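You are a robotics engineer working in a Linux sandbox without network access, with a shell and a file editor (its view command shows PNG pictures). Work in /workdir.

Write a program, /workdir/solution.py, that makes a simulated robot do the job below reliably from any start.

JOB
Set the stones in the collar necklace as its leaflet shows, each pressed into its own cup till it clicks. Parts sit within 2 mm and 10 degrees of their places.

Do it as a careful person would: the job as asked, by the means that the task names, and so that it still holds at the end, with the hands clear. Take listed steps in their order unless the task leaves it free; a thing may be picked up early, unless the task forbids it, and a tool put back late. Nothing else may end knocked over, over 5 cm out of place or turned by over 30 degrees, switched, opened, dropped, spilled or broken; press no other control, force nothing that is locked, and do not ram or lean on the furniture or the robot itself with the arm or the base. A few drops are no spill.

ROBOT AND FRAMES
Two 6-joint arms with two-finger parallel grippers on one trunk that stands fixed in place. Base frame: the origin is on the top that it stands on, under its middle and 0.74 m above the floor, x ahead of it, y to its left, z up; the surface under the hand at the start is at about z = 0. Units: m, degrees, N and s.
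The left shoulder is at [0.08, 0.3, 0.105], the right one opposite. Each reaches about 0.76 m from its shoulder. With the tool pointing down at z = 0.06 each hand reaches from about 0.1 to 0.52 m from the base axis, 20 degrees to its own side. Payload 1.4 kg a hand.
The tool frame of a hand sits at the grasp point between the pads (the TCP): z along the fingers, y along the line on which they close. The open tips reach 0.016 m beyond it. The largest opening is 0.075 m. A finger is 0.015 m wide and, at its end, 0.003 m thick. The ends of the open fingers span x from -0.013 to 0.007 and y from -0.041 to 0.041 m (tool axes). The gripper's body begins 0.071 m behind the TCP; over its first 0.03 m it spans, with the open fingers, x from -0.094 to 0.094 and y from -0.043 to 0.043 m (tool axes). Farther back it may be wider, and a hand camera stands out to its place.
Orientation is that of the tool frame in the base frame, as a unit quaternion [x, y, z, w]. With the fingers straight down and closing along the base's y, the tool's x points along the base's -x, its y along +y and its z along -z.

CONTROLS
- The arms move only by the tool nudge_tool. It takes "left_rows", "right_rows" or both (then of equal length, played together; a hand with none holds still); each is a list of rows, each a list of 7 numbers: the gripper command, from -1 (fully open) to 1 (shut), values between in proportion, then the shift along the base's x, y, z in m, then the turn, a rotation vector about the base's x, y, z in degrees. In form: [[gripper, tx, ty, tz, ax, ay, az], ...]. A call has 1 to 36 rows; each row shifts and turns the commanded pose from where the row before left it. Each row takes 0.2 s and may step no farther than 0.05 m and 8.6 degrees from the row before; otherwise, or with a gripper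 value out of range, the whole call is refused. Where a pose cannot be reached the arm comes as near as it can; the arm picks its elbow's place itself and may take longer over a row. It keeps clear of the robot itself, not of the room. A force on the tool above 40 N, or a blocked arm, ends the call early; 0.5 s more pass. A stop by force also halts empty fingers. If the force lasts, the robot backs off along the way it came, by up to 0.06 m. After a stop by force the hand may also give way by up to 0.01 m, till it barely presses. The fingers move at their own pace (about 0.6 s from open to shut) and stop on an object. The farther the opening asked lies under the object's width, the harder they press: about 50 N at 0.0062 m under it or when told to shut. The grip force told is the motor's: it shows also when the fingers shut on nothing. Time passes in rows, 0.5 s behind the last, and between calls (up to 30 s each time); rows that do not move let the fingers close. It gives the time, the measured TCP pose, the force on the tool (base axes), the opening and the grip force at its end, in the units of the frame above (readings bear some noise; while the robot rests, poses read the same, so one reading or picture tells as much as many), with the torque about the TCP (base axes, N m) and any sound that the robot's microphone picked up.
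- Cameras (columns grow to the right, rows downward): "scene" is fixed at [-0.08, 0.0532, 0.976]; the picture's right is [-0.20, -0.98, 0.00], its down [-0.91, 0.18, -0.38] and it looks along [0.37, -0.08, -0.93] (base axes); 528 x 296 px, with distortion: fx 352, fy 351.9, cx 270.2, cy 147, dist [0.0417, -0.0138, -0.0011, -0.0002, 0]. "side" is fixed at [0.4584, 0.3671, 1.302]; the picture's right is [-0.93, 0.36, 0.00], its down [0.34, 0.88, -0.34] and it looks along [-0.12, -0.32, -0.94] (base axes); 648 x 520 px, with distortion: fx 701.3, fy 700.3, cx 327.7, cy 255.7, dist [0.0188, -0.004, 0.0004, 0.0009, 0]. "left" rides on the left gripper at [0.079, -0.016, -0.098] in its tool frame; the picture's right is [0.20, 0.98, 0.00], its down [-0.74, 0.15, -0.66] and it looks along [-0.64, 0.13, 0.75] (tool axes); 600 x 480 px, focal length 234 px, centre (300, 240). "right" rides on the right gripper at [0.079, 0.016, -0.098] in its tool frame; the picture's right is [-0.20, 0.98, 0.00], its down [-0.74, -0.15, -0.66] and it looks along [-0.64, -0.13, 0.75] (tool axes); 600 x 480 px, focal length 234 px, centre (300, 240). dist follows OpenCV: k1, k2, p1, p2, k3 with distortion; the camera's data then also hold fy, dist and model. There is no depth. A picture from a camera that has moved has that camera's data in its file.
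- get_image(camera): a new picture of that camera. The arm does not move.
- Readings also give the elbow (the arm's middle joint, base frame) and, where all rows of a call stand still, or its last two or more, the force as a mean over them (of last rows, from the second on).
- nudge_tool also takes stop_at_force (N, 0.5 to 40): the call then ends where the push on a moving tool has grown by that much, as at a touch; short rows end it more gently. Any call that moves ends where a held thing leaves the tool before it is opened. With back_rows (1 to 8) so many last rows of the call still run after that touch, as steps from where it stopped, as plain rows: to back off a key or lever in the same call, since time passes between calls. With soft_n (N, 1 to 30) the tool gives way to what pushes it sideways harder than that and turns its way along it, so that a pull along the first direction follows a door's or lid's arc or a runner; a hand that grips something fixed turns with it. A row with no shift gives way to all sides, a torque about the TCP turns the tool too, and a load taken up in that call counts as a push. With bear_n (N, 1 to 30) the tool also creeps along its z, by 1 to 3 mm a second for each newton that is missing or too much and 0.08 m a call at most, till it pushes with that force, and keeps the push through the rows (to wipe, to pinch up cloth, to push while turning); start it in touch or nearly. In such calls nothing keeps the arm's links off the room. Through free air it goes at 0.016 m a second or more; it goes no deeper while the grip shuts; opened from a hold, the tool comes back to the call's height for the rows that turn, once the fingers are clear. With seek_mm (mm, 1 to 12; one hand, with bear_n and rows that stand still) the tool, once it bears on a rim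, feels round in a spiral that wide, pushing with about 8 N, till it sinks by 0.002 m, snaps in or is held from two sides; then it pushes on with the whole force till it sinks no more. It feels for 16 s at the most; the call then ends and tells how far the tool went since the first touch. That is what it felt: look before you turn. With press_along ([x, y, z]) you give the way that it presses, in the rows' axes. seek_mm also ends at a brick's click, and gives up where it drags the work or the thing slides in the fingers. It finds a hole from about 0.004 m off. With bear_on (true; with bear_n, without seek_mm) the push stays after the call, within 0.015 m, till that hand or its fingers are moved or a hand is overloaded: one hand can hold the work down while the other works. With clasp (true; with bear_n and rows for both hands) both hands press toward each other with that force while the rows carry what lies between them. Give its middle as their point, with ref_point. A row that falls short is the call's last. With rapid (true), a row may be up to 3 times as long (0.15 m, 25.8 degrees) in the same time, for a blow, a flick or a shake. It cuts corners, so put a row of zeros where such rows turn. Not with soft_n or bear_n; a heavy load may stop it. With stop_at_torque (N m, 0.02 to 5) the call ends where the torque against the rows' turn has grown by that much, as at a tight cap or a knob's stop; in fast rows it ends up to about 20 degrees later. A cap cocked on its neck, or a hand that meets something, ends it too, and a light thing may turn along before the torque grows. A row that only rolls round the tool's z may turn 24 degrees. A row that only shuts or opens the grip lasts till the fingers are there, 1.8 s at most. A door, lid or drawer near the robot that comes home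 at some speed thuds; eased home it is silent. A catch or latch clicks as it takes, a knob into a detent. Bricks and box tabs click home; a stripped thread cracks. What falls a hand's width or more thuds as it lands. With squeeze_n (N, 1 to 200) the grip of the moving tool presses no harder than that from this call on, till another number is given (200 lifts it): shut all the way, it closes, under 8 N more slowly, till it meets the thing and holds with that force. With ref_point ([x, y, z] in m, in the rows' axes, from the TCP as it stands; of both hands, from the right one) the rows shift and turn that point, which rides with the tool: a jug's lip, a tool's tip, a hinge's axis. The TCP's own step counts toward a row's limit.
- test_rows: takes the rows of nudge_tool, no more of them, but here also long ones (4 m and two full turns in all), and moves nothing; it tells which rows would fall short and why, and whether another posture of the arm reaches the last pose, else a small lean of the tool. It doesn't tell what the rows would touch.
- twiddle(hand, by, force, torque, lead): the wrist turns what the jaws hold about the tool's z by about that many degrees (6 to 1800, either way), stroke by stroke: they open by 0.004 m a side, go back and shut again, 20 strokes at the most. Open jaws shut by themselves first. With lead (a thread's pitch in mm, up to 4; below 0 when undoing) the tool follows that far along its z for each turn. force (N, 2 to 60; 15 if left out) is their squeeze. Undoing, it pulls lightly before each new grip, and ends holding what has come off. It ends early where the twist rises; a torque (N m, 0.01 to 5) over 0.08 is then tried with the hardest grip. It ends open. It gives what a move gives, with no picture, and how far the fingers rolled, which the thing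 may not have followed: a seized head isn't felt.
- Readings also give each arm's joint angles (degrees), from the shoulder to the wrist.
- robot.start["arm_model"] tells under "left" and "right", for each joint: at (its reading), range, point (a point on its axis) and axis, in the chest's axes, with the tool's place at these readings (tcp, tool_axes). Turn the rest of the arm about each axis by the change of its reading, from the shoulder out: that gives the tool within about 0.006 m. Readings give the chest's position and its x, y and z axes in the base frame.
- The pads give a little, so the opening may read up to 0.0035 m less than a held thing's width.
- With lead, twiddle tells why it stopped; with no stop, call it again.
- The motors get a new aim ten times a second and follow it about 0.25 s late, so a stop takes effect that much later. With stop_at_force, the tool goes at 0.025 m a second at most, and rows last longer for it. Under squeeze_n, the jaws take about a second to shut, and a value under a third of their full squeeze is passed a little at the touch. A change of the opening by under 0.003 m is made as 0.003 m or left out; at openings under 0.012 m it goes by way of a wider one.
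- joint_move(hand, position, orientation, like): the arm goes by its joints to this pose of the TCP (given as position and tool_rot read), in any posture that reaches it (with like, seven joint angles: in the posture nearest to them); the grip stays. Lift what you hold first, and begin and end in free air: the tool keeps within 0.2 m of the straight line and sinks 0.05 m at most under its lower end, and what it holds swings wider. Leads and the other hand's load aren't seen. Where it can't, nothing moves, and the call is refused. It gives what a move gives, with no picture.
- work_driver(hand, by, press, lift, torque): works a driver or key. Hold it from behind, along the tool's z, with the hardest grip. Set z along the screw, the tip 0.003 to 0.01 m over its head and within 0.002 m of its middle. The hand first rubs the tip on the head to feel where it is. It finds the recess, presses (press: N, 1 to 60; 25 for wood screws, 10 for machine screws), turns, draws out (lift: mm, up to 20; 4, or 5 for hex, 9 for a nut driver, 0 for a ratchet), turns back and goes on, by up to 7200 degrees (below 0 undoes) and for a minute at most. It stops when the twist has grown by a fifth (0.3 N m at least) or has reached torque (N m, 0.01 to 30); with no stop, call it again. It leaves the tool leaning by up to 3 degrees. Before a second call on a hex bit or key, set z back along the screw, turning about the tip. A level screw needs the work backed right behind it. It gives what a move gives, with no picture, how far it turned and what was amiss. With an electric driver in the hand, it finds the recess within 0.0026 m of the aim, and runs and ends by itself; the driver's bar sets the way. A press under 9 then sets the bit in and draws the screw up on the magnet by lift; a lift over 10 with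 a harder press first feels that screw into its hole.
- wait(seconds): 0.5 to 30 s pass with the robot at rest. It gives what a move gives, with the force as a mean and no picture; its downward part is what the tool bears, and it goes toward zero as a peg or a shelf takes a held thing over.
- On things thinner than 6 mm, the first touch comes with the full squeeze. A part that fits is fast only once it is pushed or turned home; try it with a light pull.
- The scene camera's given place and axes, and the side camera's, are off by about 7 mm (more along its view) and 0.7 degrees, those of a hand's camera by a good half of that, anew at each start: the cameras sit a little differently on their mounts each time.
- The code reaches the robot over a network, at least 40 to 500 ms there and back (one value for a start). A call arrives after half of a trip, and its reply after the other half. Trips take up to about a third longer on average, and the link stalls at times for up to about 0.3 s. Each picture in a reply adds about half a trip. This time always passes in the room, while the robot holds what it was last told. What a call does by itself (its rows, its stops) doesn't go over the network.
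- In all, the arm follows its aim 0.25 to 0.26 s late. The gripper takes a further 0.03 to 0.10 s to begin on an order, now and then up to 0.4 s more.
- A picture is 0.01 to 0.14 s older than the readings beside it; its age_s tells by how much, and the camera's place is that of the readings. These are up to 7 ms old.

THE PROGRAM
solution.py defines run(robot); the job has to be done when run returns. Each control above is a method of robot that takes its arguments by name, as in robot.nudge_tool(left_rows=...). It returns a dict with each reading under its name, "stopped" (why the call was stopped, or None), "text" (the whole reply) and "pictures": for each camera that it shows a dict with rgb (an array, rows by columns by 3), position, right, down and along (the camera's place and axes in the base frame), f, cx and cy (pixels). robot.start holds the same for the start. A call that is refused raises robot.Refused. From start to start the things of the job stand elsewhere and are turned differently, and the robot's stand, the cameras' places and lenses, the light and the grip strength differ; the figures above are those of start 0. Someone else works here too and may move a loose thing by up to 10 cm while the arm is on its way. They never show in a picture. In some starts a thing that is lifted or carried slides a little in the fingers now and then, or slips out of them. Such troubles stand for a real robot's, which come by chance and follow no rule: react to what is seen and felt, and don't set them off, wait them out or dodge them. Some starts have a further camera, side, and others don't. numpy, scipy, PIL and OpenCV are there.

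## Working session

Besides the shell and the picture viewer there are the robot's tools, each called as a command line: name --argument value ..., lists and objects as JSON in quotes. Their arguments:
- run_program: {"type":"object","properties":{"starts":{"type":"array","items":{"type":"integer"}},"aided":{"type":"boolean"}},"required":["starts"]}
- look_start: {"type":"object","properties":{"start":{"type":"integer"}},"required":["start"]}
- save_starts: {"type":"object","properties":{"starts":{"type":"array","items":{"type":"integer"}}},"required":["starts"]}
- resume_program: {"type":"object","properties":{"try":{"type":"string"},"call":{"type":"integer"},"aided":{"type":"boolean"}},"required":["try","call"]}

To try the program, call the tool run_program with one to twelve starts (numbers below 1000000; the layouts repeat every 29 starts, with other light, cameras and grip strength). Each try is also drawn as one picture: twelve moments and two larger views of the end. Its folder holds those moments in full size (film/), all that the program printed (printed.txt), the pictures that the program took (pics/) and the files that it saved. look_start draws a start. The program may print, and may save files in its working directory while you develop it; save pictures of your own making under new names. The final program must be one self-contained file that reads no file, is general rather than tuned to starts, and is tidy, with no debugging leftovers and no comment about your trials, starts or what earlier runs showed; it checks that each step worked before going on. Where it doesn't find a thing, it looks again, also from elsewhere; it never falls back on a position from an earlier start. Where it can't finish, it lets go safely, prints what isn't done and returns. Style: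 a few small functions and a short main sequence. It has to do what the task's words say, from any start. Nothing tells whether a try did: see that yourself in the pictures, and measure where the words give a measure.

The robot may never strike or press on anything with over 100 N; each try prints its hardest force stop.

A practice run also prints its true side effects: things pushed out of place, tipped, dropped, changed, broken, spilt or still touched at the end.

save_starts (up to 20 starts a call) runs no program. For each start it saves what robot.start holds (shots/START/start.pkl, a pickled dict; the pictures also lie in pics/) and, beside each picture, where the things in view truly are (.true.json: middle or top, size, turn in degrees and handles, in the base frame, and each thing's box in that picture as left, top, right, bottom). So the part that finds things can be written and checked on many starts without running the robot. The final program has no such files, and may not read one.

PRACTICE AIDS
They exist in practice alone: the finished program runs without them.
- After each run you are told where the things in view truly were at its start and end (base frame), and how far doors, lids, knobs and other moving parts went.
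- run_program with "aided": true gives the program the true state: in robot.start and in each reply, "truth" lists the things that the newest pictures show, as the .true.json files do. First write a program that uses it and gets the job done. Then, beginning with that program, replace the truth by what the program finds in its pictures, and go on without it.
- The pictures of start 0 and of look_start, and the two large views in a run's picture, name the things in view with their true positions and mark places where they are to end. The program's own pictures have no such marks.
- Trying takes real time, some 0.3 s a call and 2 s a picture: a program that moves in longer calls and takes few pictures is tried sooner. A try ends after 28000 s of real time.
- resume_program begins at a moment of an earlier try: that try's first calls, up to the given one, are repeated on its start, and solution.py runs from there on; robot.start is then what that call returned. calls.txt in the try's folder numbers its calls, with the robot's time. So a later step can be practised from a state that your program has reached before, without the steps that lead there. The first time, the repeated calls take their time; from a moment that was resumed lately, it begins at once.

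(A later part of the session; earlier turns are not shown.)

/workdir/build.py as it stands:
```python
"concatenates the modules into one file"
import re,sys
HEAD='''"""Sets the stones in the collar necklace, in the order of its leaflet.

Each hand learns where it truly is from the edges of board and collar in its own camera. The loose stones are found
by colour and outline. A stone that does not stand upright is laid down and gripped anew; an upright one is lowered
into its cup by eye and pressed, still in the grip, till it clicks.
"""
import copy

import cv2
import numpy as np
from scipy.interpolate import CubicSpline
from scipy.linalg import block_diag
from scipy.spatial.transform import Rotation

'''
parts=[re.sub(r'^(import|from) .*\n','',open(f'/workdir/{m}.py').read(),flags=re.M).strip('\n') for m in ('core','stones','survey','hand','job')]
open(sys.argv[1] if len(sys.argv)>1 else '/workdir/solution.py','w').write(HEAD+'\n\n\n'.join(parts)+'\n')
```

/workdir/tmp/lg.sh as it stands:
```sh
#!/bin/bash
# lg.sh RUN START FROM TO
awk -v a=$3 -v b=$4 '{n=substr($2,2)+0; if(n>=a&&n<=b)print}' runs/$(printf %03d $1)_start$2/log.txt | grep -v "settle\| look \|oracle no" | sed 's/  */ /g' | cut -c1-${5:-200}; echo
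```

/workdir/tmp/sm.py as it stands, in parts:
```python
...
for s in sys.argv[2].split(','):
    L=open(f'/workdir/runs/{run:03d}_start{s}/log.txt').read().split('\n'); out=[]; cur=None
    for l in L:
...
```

run_program --starts '[91,95,96,97,98,99,100,101]' --aided true

```text
start 91: the program ran to its end; ended at 2197 s after 969 calls; force stops 0; side effects: none; picture: runs/029_start91/film.png
truly, at the start (base frame, m): teal round stone middle [0.423, 0.091, 0.018], turned -3.0 degrees; teal round stone middle [0.43, 0.148, 0.018], turned -120.0 degrees; teal round stone middle [0.381, -0.21, 0.018], turned -116.0 degrees; red round stone middle [0.273, 0.162, 0.018], turned 17.0 degrees; red round stone middle [0.472, -0.288, 0.008], turned 159.0 degrees; white round stone middle [0.264, -0.383, 0.008], turned -160.0 degrees; white round stone middle [0.352, -0.276, 0.018], turned 165.0 degrees; purple square stone middle [0.437, -0.229, 0.017], turned 146.0 degrees; purple square stone middle [0.163, 0.219, 0.007], turned 41.0 degrees; green square stone middle [0.275, -0.359, 0.007], turned 40.0 degrees; green square stone middle [0.337, 0.145, 0.017], turned -103.0 degrees; blue oval stone middle [0.12, 0.123, 0.008], turned -88.0 degrees; pink drop stone middle [0.157, -0.14, 0.007], turned 92.0 degrees; short brown ring cone middle [0.625, 0.245, 0.028], turned -90.0 degrees; short beige ring cone middle [0.625, 0.355, 0.028], turned -90.0 degrees; black project board middle [0.31, -0.07, 0.01], turned -90.0 degrees
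truly, at the end (base frame, m): teal round stone middle [0.319, -0.015, 0.021], turned 132.0 degrees; teal round stone middle [0.32, -0.127, 0.021], turned -175.0 degrees; teal round stone middle [0.296, -0.071, 0.021], turned -69.0 degrees; red round stone middle [0.301, -0.041, 0.021], turned 153.0 degrees; red round stone middle [0.302, -0.101, 0.021], turned 15.0 degrees; white round stone middle [0.347, -0.143, 0.021], turned -90.0 degrees; white round stone middle [0.345, 0.002, 0.021], turned 66.0 degrees; purple square stone middle [0.263, -0.034, 0.02], turned 91.0 degrees; purple square stone middle [0.264, -0.109, 0.02], turned -179.0 degrees; green square stone middle [0.285, -0.141, 0.02], turned -179.0 degrees; green square stone middle [0.283, -0.001, 0.02], turned -88.0 degrees; blue oval stone middle [0.259, -0.072, 0.021], turned -87.0 degrees; pink drop stone middle [0.217, -0.072, 0.021], turned -89.0 degrees; teal t-shirt middle [0.306, -0.612, 0.036], its own corners (two of the hem, then the upper outer ends) [[0.31, -0.691, 0.005], [0.302, -0.619, 0.005], [0.404, -0.563, 0.005], [0.229, -0.667, 0.005]], the middle of its top edge [0.329, -0.528, 0.009], 20% lying open; white basket middle [0.315, -0.615, 0.043], turned 0.0 degrees; collar necklace middle [0.316, -0.071, 0.013], turned -89.0 degrees
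real 1994s cpu 113s sim 2196s calls 969 pics 327

start 95: the program ran to its end; ended at 2009 s after 950 calls; force stops 0; side effects: none; picture: runs/029_start95/film.png
truly, at the start (base frame, m): teal round stone middle [0.42, 0.169, 0.018], turned -8.0 degrees; teal round stone middle [0.482, 0.164, 0.018], turned 168.0 degrees; teal round stone middle [0.364, -0.194, 0.018], turned 168.0 degrees; red round stone middle [0.314, 0.26, 0.008], turned -56.0 degrees; red round stone middle [0.4, -0.199, 0.018], turned 63.0 degrees; white round stone middle [0.367, -0.246, 0.018], turned 68.0 degrees; white round stone middle [0.396, -0.142, 0.018], turned -65.0 degrees; purple square stone middle [0.385, 0.139, 0.017], turned -93.0 degrees; purple square stone middle [0.17, 0.178, 0.007], turned -142.0 degrees; green square stone middle [0.311, -0.19, 0.017], turned -122.0 degrees; green square stone middle [0.343, 0.143, 0.017], turned -11.0 degrees; blue oval stone middle [0.173, 0.132, 0.008], turned -89.0 degrees; pink drop stone middle [0.203, -0.227, 0.008], turned -58.0 degrees; teal t-shirt middle [0.356, -0.562, 0.036], its own corners (two of the hem, then the upper outer ends) [[0.36, -0.641, 0.005], [0.352, -0.569, 0.005], [0.454, -0.513, 0.005], [0.279, -0.617, 0.005]], the middle of its top edge [0.379, -0.478, 0.009], 20% lying open; white basket middle [0.365, -0.565, 0.043], turned 0.0 degrees; short brown ring cone middle [0.675, 0.295, 0.028], turned -90.0 degrees
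truly, at the end (base frame, m): teal round stone middle [0.368, 0.036, 0.021], turned 131.0 degrees; teal round stone middle [0.37, -0.076, 0.021], turned 124.0 degrees; teal round stone middle [0.345, -0.021, 0.021], turned -12.0 degrees; red round stone middle [0.352, -0.051, 0.021], turned 165.0 degrees; red round stone middle [0.351, 0.01, 0.021], turned -86.0 degrees; white round stone middle [0.396, -0.093, 0.021], turned 112.0 degrees; white round stone middle [0.394, 0.053, 0.021], turned -51.0 degrees; purple square stone middle [0.313, 0.017, 0.02], turned 91.0 degrees; purple square stone middle [0.314, -0.059, 0.02], turned -90.0 degrees; green square stone middle [0.334, -0.091, 0.02], turned -89.0 degrees; green square stone middle [0.332, 0.049, 0.02], turned 1.0 degrees; blue oval stone middle [0.308, -0.021, 0.021], turned -89.0 degrees; pink drop stone middle [0.267, -0.022, 0.021], turned -91.0 degrees; teal t-shirt middle [0.356, -0.562, 0.036], its own corners (two of the hem, then the upper outer ends) [[0.36, -0.641, 0.005], [0.352, -0.569, 0.005], [0.454, -0.513, 0.005], [0.279, -0.617, 0.005]], the middle of its top edge [0.379, -0.478, 0.009], 20% lying open; white basket middle [0.365, -0.565, 0.043], turned 0.0 degrees
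real 1888s cpu 130s sim 2008s calls 950 pics 331

start 96: the program ran to its end; ended at 2479 s after 1193 calls; force stops 0; side effects: none; picture: runs/029_start96/film.png
truly, at the start (base frame, m): teal round stone middle [0.512, 0.049, 0.008], turned 0.0 degrees; teal round stone middle [0.522, 0.122, 0.008], turned -13.0 degrees; teal round stone middle [0.433, 0.063, 0.018], turned -166.0 degrees; red round stone middle [0.223, 0.079, 0.018], turned 109.0 degrees; red round stone middle [0.454, -0.253, 0.018], turned -155.0 degrees; white round stone middle [0.345, -0.377, 0.008], turned -153.0 degrees; white round stone middle [0.492, -0.284, 0.018], turned 140.0 degrees; purple square stone middle [0.389, -0.25, 0.017], turned -156.0 degrees; purple square stone middle [0.233, 0.152, 0.017], turned 165.0 degrees; green square stone middle [0.193, -0.207, 0.007], turned -8.0 degrees; green square stone middle [0.472, 0.078, 0.017], turned 101.0 degrees; blue oval stone middle [0.199, 0.196, 0.008], turned -72.0 degrees; pink drop stone middle [0.232, -0.256, 0.018], turned 33.0 degrees; black project board middle [0.36, -0.07, 0.01], turned -90.0 degrees; collar necklace middle [0.365, -0.07, 0.013], turned -90.0 degrees; short brown ring cone middle [0.675, 0.245, 0.028], turned -90.0 degrees
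truly, at the end (base frame, m): teal round stone middle [0.369, -0.015, 0.021], turned 165.0 degrees; teal round stone middle [0.371, -0.127, 0.021], turned -18.0 degrees; teal round stone middle [0.346, -0.072, 0.021], turned -43.0 degrees; red round stone middle [0.352, -0.041, 0.021], turned -38.0 degrees; red round stone middle [0.353, -0.102, 0.021], turned -130.0 degrees; white round stone middle [0.398, -0.143, 0.021], turned 57.0 degrees; white round stone middle [0.394, 0.002, 0.021], turned 166.0 degrees; purple square stone middle [0.315, -0.11, 0.02], turned 92.0 degrees; purple square stone middle [0.313, -0.035, 0.02], turned 0.0 degrees; green square stone middle [0.336, -0.142, 0.02], turned -178.0 degrees; green square stone middle [0.333, -0.002, 0.02], turned -88.0 degrees; blue oval stone middle [0.309, -0.073, 0.021], turned 94.0 degrees; pink drop stone middle [0.268, -0.073, 0.021], turned -90.0 degrees; teal t-shirt middle [0.356, -0.612, 0.036], its own corners (two of the hem, then the upper outer ends) [[0.36, -0.691, 0.005], [0.352, -0.619, 0.005], [0.454, -0.563, 0.005], [0.279, -0.667, 0.005]], the middle of its top edge [0.379, -0.528, 0.009], 20% lying open; white basket middle [0.365, -0.615, 0.043], turned 0.0 degrees; collar necklace middle [0.367, -0.071, 0.013], turned -89.0 degrees
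real 2235s cpu 122s sim 2479s calls 1193 pics 410

start 97: the program ran to its end; ended at 1931 s after 954 calls; force stops 0; side effects: none; picture: runs/029_start97/film.png
truly, at the start (base frame, m): teal round stone middle [0.49, 0.245, 0.018], turned 24.0 degrees; teal round stone middle [0.511, 0.148, 0.008], turned 22.0 degrees; teal round stone middle [0.397, -0.125, 0.018], turned 10.0 degrees; red round stone middle [0.34, 0.302, 0.008], turned -32.0 degrees; red round stone middle [0.399, -0.185, 0.018], turned 45.0 degrees; white round stone middle [0.192, -0.067, 0.008], turned -135.0 degrees; white round stone middle [0.482, -0.097, 0.018], turned 141.0 degrees; purple square stone middle [0.396, 0.181, 0.017], turned -76.0 degrees; purple square stone middle [0.181, 0.264, 0.007], turned 177.0 degrees; green square stone middle [0.197, 0.013, 0.007], turned -70.0 degrees; green square stone middle [0.354, 0.247, 0.017], turned 76.0 degrees; blue oval stone middle [0.214, 0.206, 0.015], turned 75.0 degrees; pink drop stone middle [0.367, -0.263, 0.008], turned -46.0 degrees; teal t-shirt middle [0.356, -0.512, 0.036], its own corners (two of the hem, then the upper outer ends) [[0.36, -0.591, 0.005], [0.352, -0.519, 0.005], [0.454, -0.463, 0.005], [0.279, -0.567, 0.005]], the middle of its top edge [0.379, -0.428, 0.009], 20% lying open; white basket middle [0.365, -0.515, 0.043], turned 0.0 degrees; black project board middle [0.36, 0.03, 0.01], turned -90.0 degrees
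truly, at the end (base frame, m): teal round stone middle [0.369, -0.027, 0.021], turned 150.0 degrees; teal round stone middle [0.368, 0.085, 0.021], turned -36.0 degrees; teal round stone middle [0.344, 0.029, 0.021], turned 37.0 degrees; red round stone middle [0.35, 0.059, 0.021], turned -130.0 degrees; red round stone middle [0.351, -0.001, 0.021], turned 76.0 degrees; white round stone middle [0.395, -0.043, 0.021], turned 65.0 degrees; white round stone middle [0.394, 0.102, 0.021], turned -62.0 degrees; purple square stone middle [0.312, 0.066, 0.02], turned 1.0 degrees; purple square stone middle [0.313, -0.009, 0.02], turned -179.0 degrees; green square stone middle [0.333, -0.041, 0.02], turned -90.0 degrees; green square stone middle [0.332, 0.099, 0.02], turned -179.0 degrees; blue oval stone middle [0.307, 0.028, 0.021], turned -89.0 degrees; pink drop stone middle [0.266, 0.028, 0.021], turned -89.0 degrees; teal t-shirt middle [0.356, -0.512, 0.036], its own corners (two of the hem, then the upper outer ends) [[0.36, -0.591, 0.005], [0.352, -0.519, 0.005], [0.454, -0.463, 0.005], [0.279, -0.567, 0.005]], the middle of its top edge [0.379, -0.428, 0.009], 20% lying open; white basket middle [0.365, -0.515, 0.043], turned 0.0 degrees
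real 1825s cpu 109s sim 1931s calls 954 pics 324

start 98: the program ran to its end; ended at 1710 s after 915 calls; force stops 1, the hardest at 40 N; side effects: none; picture: runs/029_start98/film.png
truly, at the start (base frame, m): teal round stone middle [0.345, 0.111, 0.018], turned -171.0 degrees; teal round stone middle [0.476, 0.12, 0.018], turned -52.0 degrees; teal round stone middle [0.434, -0.223, 0.018], turned -158.0 degrees; red round stone middle [0.338, 0.22, 0.018], turned -119.0 degrees; red round stone middle [0.478, -0.201, 0.018], turned 115.0 degrees; white round stone middle [0.288, -0.183, 0.018], turned 77.0 degrees; white round stone middle [0.406, -0.147, 0.018], turned 111.0 degrees; purple square stone middle [0.395, 0.15, 0.017], turned -102.0 degrees; purple square stone middle [0.203, 0.233, 0.007], turned -65.0 degrees; green square stone middle [0.196, -0.081, 0.007], turned -123.0 degrees; green square stone middle [0.491, 0.186, 0.017], turned 0.0 degrees; blue oval stone middle [0.192, 0.104, 0.008], turned 43.0 degrees; pink drop stone middle [0.189, -0.162, 0.008], turned 163.0 degrees; teal t-shirt middle [0.356, -0.562, 0.036], its own corners (two of the hem, then the upper outer ends) [[0.36, -0.641, 0.005], [0.352, -0.569, 0.005], [0.454, -0.513, 0.005], [0.279, -0.617, 0.005]], the middle of its top edge [0.379, -0.478, 0.009], 20% lying open; white basket middle [0.365, -0.565, 0.043], turned 0.0 degrees; short brown ring cone middle [0.675, 0.295, 0.028], turned -90.0 degrees
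truly, at the end (base frame, m): teal round stone middle [0.345, -0.019, 0.021], turned 82.0 degrees; teal round stone middle [0.37, 0.037, 0.021], turned -60.0 degrees; teal round stone middle [0.367, -0.075, 0.021], turned 27.0 degrees; red round stone middle [0.352, 0.012, 0.021], turned -165.0 degrees; red round stone middle [0.35, -0.049, 0.021], turned 151.0 degrees; white round stone middle [0.393, -0.093, 0.021], turned -93.0 degrees; white round stone middle [0.397, 0.053, 0.021], turned 117.0 degrees; purple square stone middle [0.314, 0.02, 0.02], turned 88.0 degrees; purple square stone middle [0.312, -0.056, 0.02], turned -1.0 degrees; green square stone middle [0.335, 0.052, 0.02], turned 88.0 degrees; green square stone middle [0.331, -0.089, 0.02], turned -1.0 degrees; blue oval stone middle [0.308, -0.018, 0.021], turned -93.0 degrees; pink drop stone middle [0.267, -0.017, 0.021], turned -92.0 degrees; teal t-shirt middle [0.356, -0.562, 0.036], its own corners (two of the hem, then the upper outer ends) [[0.36, -0.641, 0.005], [0.352, -0.569, 0.005], [0.454, -0.513, 0.005], [0.279, -0.617, 0.005]], the middle of its top edge [0.379, -0.478, 0.009], 20% lying open; white basket middle [0.365, -0.565, 0.043], turned 0.0 degrees
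real 1642s cpu 101s sim 1710s calls 915 pics 307

start 99: the program ran to its end; ended at 1957 s after 951 calls; force stops 1, the hardest at 40 N; side effects: none; picture: runs/029_start99/film.png
truly, at the start (base frame, m): teal round stone middle [0.336, 0.241, 0.018], turned 15.0 degrees; teal round stone middle [0.486, 0.167, 0.018], turned 126.0 degrees; teal round stone middle [0.474, -0.128, 0.018], turned 53.0 degrees; red round stone middle [0.294, 0.195, 0.018], turned 16.0 degrees; red round stone middle [0.404, -0.127, 0.018], turned -46.0 degrees; white round stone middle [0.357, -0.277, 0.008], turned 70.0 degrees; white round stone middle [0.488, -0.163, 0.018], turned -15.0 degrees; purple square stone middle [0.496, 0.23, 0.017], turned 0.0 degrees; purple square stone middle [0.225, 0.193, 0.017], turned 11.0 degrees; green square stone middle [0.3, -0.14, 0.017], turned 70.0 degrees; green square stone middle [0.413, 0.241, 0.017], turned -76.0 degrees; blue oval stone middle [0.165, 0.236, 0.008], turned -31.0 degrees; pink drop stone middle [0.203, -0.056, 0.008], turned -50.0 degrees; teal t-shirt middle [0.356, -0.512, 0.036], its own corners (two of the hem, then the upper outer ends) [[0.36, -0.591, 0.005], [0.352, -0.519, 0.005], [0.454, -0.463, 0.005], [0.279, -0.567, 0.005]], the middle of its top edge [0.379, -0.428, 0.009], 20% lying open; white basket middle [0.365, -0.515, 0.043], turned 0.0 degrees; black project board middle [0.36, 0.03, 0.01], turned -90.0 degrees
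truly, at the end (base frame, m): teal round stone middle [0.369, 0.086, 0.021], turned 160.0 degrees; teal round stone middle [0.345, 0.03, 0.021], turned -44.0 degrees; teal round stone middle [0.368, -0.026, 0.021], turned 37.0 degrees; red round stone middle [0.352, 0.061, 0.021], turned 10.0 degrees; red round stone middle [0.351, 0.0, 0.021], turned -62.0 degrees; white round stone middle [0.395, -0.043, 0.021], turned 82.0 degrees; white round stone middle [0.396, 0.103, 0.021], turned 150.0 degrees; purple square stone middle [0.313, -0.007, 0.02], turned 0.0 degrees; purple square stone middle [0.314, 0.068, 0.02], turned 180.0 degrees; green square stone middle [0.333, -0.04, 0.02], turned -91.0 degrees; green square stone middle [0.334, 0.101, 0.02], turned 0.0 degrees; blue oval stone middle [0.308, 0.031, 0.021], turned -92.0 degrees; pink drop stone middle [0.267, 0.031, 0.021], turned -90.0 degrees; teal t-shirt middle [0.356, -0.512, 0.036], its own corners (two of the hem, then the upper outer ends) [[0.36, -0.591, 0.005], [0.352, -0.519, 0.005], [0.454, -0.463, 0.005], [0.279, -0.567, 0.005]], the middle of its top edge [0.379, -0.428, 0.009], 20% lying open; white basket middle [0.365, -0.515, 0.043], turned 0.0 degrees
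real 1862s cpu 100s sim 1957s calls 951 pics 322

start 100: the program ran to its end; ended at 1695 s after 882 calls; force stops 0; side effects: none; picture: runs/029_start100/film.png
truly, at the start (base frame, m): teal round stone middle [0.526, 0.109, 0.008], turned -75.0 degrees; teal round stone middle [0.392, 0.105, 0.018], turned 80.0 degrees; teal round stone middle [0.349, -0.151, 0.018], turned 9.0 degrees; red round stone middle [0.299, 0.176, 0.018], turned 178.0 degrees; red round stone middle [0.41, -0.176, 0.018], turned -87.0 degrees; white round stone middle [0.248, -0.144, 0.018], turned 133.0 degrees; white round stone middle [0.404, -0.225, 0.018], turned 88.0 degrees; purple square stone middle [0.461, 0.14, 0.017], turned 174.0 degrees; purple square stone middle [0.241, 0.159, 0.017], turned 73.0 degrees; green square stone middle [0.182, -0.219, 0.007], turned 100.0 degrees; green square stone middle [0.494, 0.203, 0.017], turned -174.0 degrees; blue oval stone middle [0.186, 0.132, 0.008], turned -71.0 degrees; pink drop stone middle [0.183, -0.141, 0.008], turned -4.0 degrees; teal t-shirt middle [0.356, -0.562, 0.036], its own corners (two of the hem, then the upper outer ends) [[0.36, -0.641, 0.005], [0.352, -0.569, 0.005], [0.454, -0.513, 0.005], [0.279, -0.617, 0.005]], the middle of its top edge [0.379, -0.478, 0.009], 20% lying open; white basket middle [0.365, -0.565, 0.043], turned 0.0 degrees; short brown ring cone middle [0.675, 0.295, 0.028], turned -90.0 degrees
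truly, at the end (base frame, m): teal round stone middle [0.368, -0.075, 0.021], turned -69.0 degrees; teal round stone middle [0.37, 0.037, 0.021], turned -136.0 degrees; teal round stone middle [0.345, -0.018, 0.021], turned -128.0 degrees; red round stone middle [0.352, 0.012, 0.021], turned -145.0 degrees; red round stone middle [0.351, -0.049, 0.021], turned -81.0 degrees; white round stone middle [0.397, 0.054, 0.021], turned 89.0 degrees; white round stone middle [0.394, -0.092, 0.021], turned -73.0 degrees; purple square stone middle [0.313, -0.055, 0.02], turned 179.0 degrees; purple square stone middle [0.314, 0.02, 0.02], turned 179.0 degrees; green square stone middle [0.332, -0.088, 0.02], turned -1.0 degrees; green square stone middle [0.335, 0.052, 0.02], turned -1.0 degrees; blue oval stone middle [0.308, -0.018, 0.021], turned -91.0 degrees; pink drop stone middle [0.267, -0.017, 0.021], turned -90.0 degrees; teal t-shirt middle [0.356, -0.562, 0.036], its own corners (two of the hem, then the upper outer ends) [[0.36, -0.641, 0.005], [0.352, -0.569, 0.005], [0.454, -0.513, 0.005], [0.279, -0.617, 0.005]], the middle of its top edge [0.379, -0.478, 0.009], 20% lying open; white basket middle [0.365, -0.565, 0.043], turned 0.0 degrees
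real 1667s cpu 94s sim 1695s calls 882 pics 300

start 101: the program ran to its end; ended at 2010 s after 1040 calls; force stops 0; side effects: none; picture: runs/029_start101/film.png
truly, at the start (base frame, m): teal round stone middle [0.442, 0.149, 0.018], turned -142.0 degrees; teal round stone middle [0.483, -0.144, 0.018], turned -138.0 degrees; teal round stone middle [0.375, -0.141, 0.018], turned -32.0 degrees; red round stone middle [0.31, 0.283, 0.008], turned 0.0 degrees; red round stone middle [0.523, -0.189, 0.008], turned -135.0 degrees; white round stone middle [0.269, -0.247, 0.018], turned -139.0 degrees; white round stone middle [0.455, -0.198, 0.018], turned 47.0 degrees; purple square stone middle [0.508, 0.165, 0.013], turned 9.0 degrees; purple square stone middle [0.263, 0.27, 0.007], turned -175.0 degrees; green square stone middle [0.184, -0.189, 0.007], turned -145.0 degrees; green square stone middle [0.346, 0.203, 0.017], turned 167.0 degrees; blue oval stone middle [0.187, 0.229, 0.008], turned 74.0 degrees; pink drop stone middle [0.306, -0.288, 0.014], turned -3.0 degrees; teal t-shirt middle [0.356, -0.562, 0.036], its own corners (two of the hem, then the upper outer ends) [[0.36, -0.641, 0.005], [0.352, -0.569, 0.005], [0.454, -0.513, 0.005], [0.279, -0.617, 0.005]], the middle of its top edge [0.379, -0.478, 0.009], 20% lying open; white basket middle [0.365, -0.565, 0.043], turned 0.0 degrees; black project board middle [0.36, -0.02, 0.01], turned -90.0 degrees
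truly, at the end (base frame, m): teal round stone middle [0.367, 0.035, 0.021], turned -154.0 degrees; teal round stone middle [0.371, -0.077, 0.021], turned 72.0 degrees; teal round stone middle [0.345, -0.022, 0.021], turned -13.0 degrees; red round stone middle [0.352, -0.052, 0.021], turned -36.0 degrees; red round stone middle [0.35, 0.009, 0.021], turned 85.0 degrees; white round stone middle [0.397, -0.093, 0.021], turned -172.0 degrees; white round stone middle [0.393, 0.052, 0.021], turned 63.0 degrees; purple square stone middle [0.312, 0.015, 0.02], turned 2.0 degrees; purple square stone middle [0.315, -0.061, 0.02], turned -178.0 degrees; green square stone middle [0.335, -0.093, 0.02], turned 92.0 degrees; green square stone middle [0.331, 0.048, 0.02], turned -178.0 degrees; blue oval stone middle [0.308, -0.023, 0.021], turned 91.0 degrees; pink drop stone middle [0.267, -0.025, 0.021], turned -88.0 degrees; teal t-shirt middle [0.356, -0.562, 0.036], its own corners (two of the hem, then the upper outer ends) [[0.36, -0.641, 0.005], [0.352, -0.569, 0.005], [0.454, -0.513, 0.005], [0.279, -0.617, 0.005]], the middle of its top edge [0.379, -0.478, 0.009], 20% lying open; white basket middle [0.365, -0.565, 0.043], turned 0.0 degrees
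real 1891s cpu 128s sim 2010s calls 1040 pics 356
```

```bash
cd /workdir; python build.py; python tmp/sm.py 29 91,95,96,97,98,99,100,101 | sed 's/ z[0-9.]* b1[06] SET/ OK/g' | sed 's/| #[0-9]* [a-z][a-z] \(t0 \)*[LR] OK //g'; grep -H "STOPPED\|HEARD\|REFUSED\|SHORT" runs/029_*/log.txt | grep -v "HEARD snap$" | sed 's/  */ /g; s/runs\///; s/\/log.txt//' | cut -c1-200
```

```text
== 91
SURVEY | #153 re t44(true135) t136 R put | #182 re t88 R put | #338 wh t0 t0 R DROP noins | SURVEY | #428 wh t90 R put | #451 wh t0 R DROP noins | SURVEY | #591 pu t0 t0 L DROP noins put | #698 gr t179 R put | #729 gr t91 R put | #787 pi t89 t91 R put | #818 pi t0 t0 R DROP noins | SURVEY | #931 bl t0 L OK
== 95
SURVEY | #141 re t120(true90)(e70) t160(true90)(e70) L-lost | SURVEY | #214 re t90 L put | #284 te t0 L DROP noins | SURVEY | #465 wh t0 R DROP noins | SURVEY | #540 wh t0 R DROP noins | SURVEY | #791 pi t0 R DROP noins | SURVEY | #911 bl t0 L OK
== 96
SURVEY | #172 te t109(true0) t13(true0) L put | #231 te t166(true180) t16(true180) L put | #261 te t179 R put | #289 te t85 t88 R put | #566 pi t0 t0 R DROP noins | SURVEY | #657 pi t0 R DROP noins | SURVEY | #739 pi t14(true0) t9 R DROP noins | SURVEY | #826 pi t143 R put | #850 pi t177 t177 R put | #874 pi t103(true90) t97 L put | SURVEY | #966 pi t83 t92 R put | #996 bl t0 L z13.1 b23 noins put | #1042 bl t0 R DROP noins | SURVEY | #1124 bl t1 t2 R z14.8 b23 SET | #1162 pi t0 R OK
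== 97
SURVEY | #170 te t0 t0 L noins put | #205 te t0 L DROP noins put | #331 wh t0 R DROP noins | SURVEY | #413 wh t136 t137 R put | #438 wh t91 R put | #495 pu t0 L DROP noins | SURVEY | #604 pu t179(true0) t0 L OK | #678 gr t0 R DROP noins | SURVEY | #762 gr t89 t90 L put | #857 bl t37 L put | #884 bl t0 L z15.1 b23 noins put | #922 bl t0 L OK
== 98
SURVEY | #241 wh t0 R z15.6 b16 STOP SET | #275 wh t0 R DROP noins | SURVEY | #491 gr t0 L DROP noins put | #558 pi t179 t179 R put | #594 pi t85 t82 R put | #618 pi t0 t0 R DROP noins | SURVEY | #703 pi t0 t0 R DROP noins | SURVEY | #819 bl t179 L put | #850 bl t89 t89 L put | #879 bl t0 L OK
== 99
SURVEY | #217 te t0 R z14. b16 STOP SET | #256 wh t0 R z17.5 OK | #378 pu t0 L DROP noins put | #437 gr t0 L DROP noins put | #495 gr t72(true0)(e50) t71(true0)(e49) R-lost | SURVEY | #568 gr t0 R DROP noins | SURVEY | #650 gr t179 R put | #675 gr t91 R put | #734 pi t0 R DROP noins | SURVEY | #816 pi t92 t90 R put | #881 bl t0 L noins put | #918 bl t0 L OK
== 100
SURVEY | #206 te t0(true180) L noins put | #236 te t179 L put | #259 te t86 L put | #444 gr t0 L DROP noins | SURVEY | #558 gr t0 R DROP noins | SURVEY | #647 gr t19 R put | #727 bl t0 L DROP noins | SURVEY | #811 bl t12 t7 R z16. b23 noins put | #850 bl t0 R OK
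== 101
SURVEY | #102 re t162(true180) t12(true180) R put | #130 re t178 L put | #159 re t87 L put | #218 re t95 t94 L put | #378 wh t0 R DROP noins | SURVEY | #460 wh t136 t136 R put | #487 wh t90 R put | #509 wh t0 R DROP noins | SURVEY | #621 pu t37 L put | #678 pu t178(true0) t0 L OK | #719 gr t0 L DROP noins | SURVEY | #825 gr t0 R DROP noins | SURVEY | #941 pi t31 t32 R put | #997 bl t0 L OK
029_start98: 536 #273 STOPPED stopped in row 1 (right hand): the force on the tool passed its limit at 40 N (the readings are from after the stop); the commanded pose is now the measured one
029_start99: 545 #254 STOPPED stopped in row 1 (right hand): the force on the tool passed its limit at 40 N (the readings are from after the stop); the commanded pose is now the measured one
```

```bash
cd /workdir && ls && wc -l *.py
```

```text
__pycache__
ba.py
build.py
core.py
core_v1.py
core_v2.py
dev.py
errm.py
errm2.py
fingerba.py
fingerba2.py
fitdev_old.py
hand.py
hand_v1.py
job.py
job_v1.py
kin.py
mont.py
pics
plot.py
runs
shots
show.py
showc.py
solution.py
start0
stones.py
stones_v1.py
stub.py
stub_drop.py
stub_near.py
survey.py
tl.py
tmp
vis.py
xdev.py
xdev_old.py
   112 ba.py
    19 build.py
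   557 core.py
   510 core_v1.py
   685 core_v2.py
    34 dev.py
    31 errm.py
    19 errm2.py
    26 fingerba.py
    48 fingerba2.py
    30 fitdev_old.py
   297 hand.py
   242 hand_v1.py
   398 job.py
   330 job_v1.py
    42 kin.py
    12 mont.py
     9 plot.py
     7 show.py
    13 showc.py
  1556 solution.py
   230 stones.py
   226 stones_v1.py
     4 stub.py
    19 stub_drop.py
    13 stub_near.py
    67 survey.py
    10 tl.py
    28 vis.py
   127 xdev.py
    41 xdev_old.py
  5742 total
```

```bash
cd /workdir && bash tmp/lg.sh 29 98 266 276; echo ------; bash tmp/lg.sh 29 99 248 257
```

```text
 525 #269 touch 93 282 base [32.9 73.3 15.6] F [4.3, 2.6, 4.8] white [32.9 73.2 23. ] tilt 1 yaw 1 | true[ 0. -0. -1.] tilt 1 yaw 120
 528 #270 bear 10 [5.92, 3.32, 9.76] [0.3947, 0.0472, 0.0346]
 531 #271 HEARD snap
 531 #271 bear 16 [4.45, 0.94, 14.68] [0.3946, 0.0468, 0.0326]
 535 #272 bear 2 [-5.1, -6.1, 6.68] [0.3949, 0.047, 0.0331]
 535 #272 insert: True
 536 #273 STOPPED stopped in row 1 (right hand): the force on the tool passed its limit at 40 N (the readings are from after the stop); the commanded pose is now the measured one
 538 #274 let_go: white [31.5 73.4 20. ] tilt 3 slant 6
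 539 #275 set_stone: True SET
 539 #275 advance: True
 539 #275 advance ======== white [ 34. -72.8] 0 from white [ -72. -162.9 17.7]

------
 533 #250 touch 88 168 base [ 9.6 -56.2 14. ] F [0.2, 1.7, 4.0] teal [ 9.5 -56.2 21.4] tilt 1 yaw -15 | true[0. 0. 1.] tilt 1 yaw 38
 537 #251 bear 10 [2.45, 3.71, 10.1] [0.3685, -0.0291, 0.0351]
 540 #252 HEARD snap
 540 #252 bear 16 [1.65, 3.92, 15.91] [0.3683, -0.0288, 0.0334]
 544 #253 bear 2 [-3.84, -2.36, 7.13] [0.3683, -0.0291, 0.0341]
 544 #253 insert: True
 545 #254 STOPPED stopped in row 1 (right hand): the force on the tool passed its limit at 40 N (the readings are from after the stop); the commanded pose is now the measured one
 547 #255 let_go: teal [ 9.8 -55. 18.8] tilt 2 slant 1
 548 #256 set_stone: True SET
 548 #256 advance: True
 548 #256 advance ======== white [34. 72.8] 0 from white [ 128. -192.9 17.6]
```

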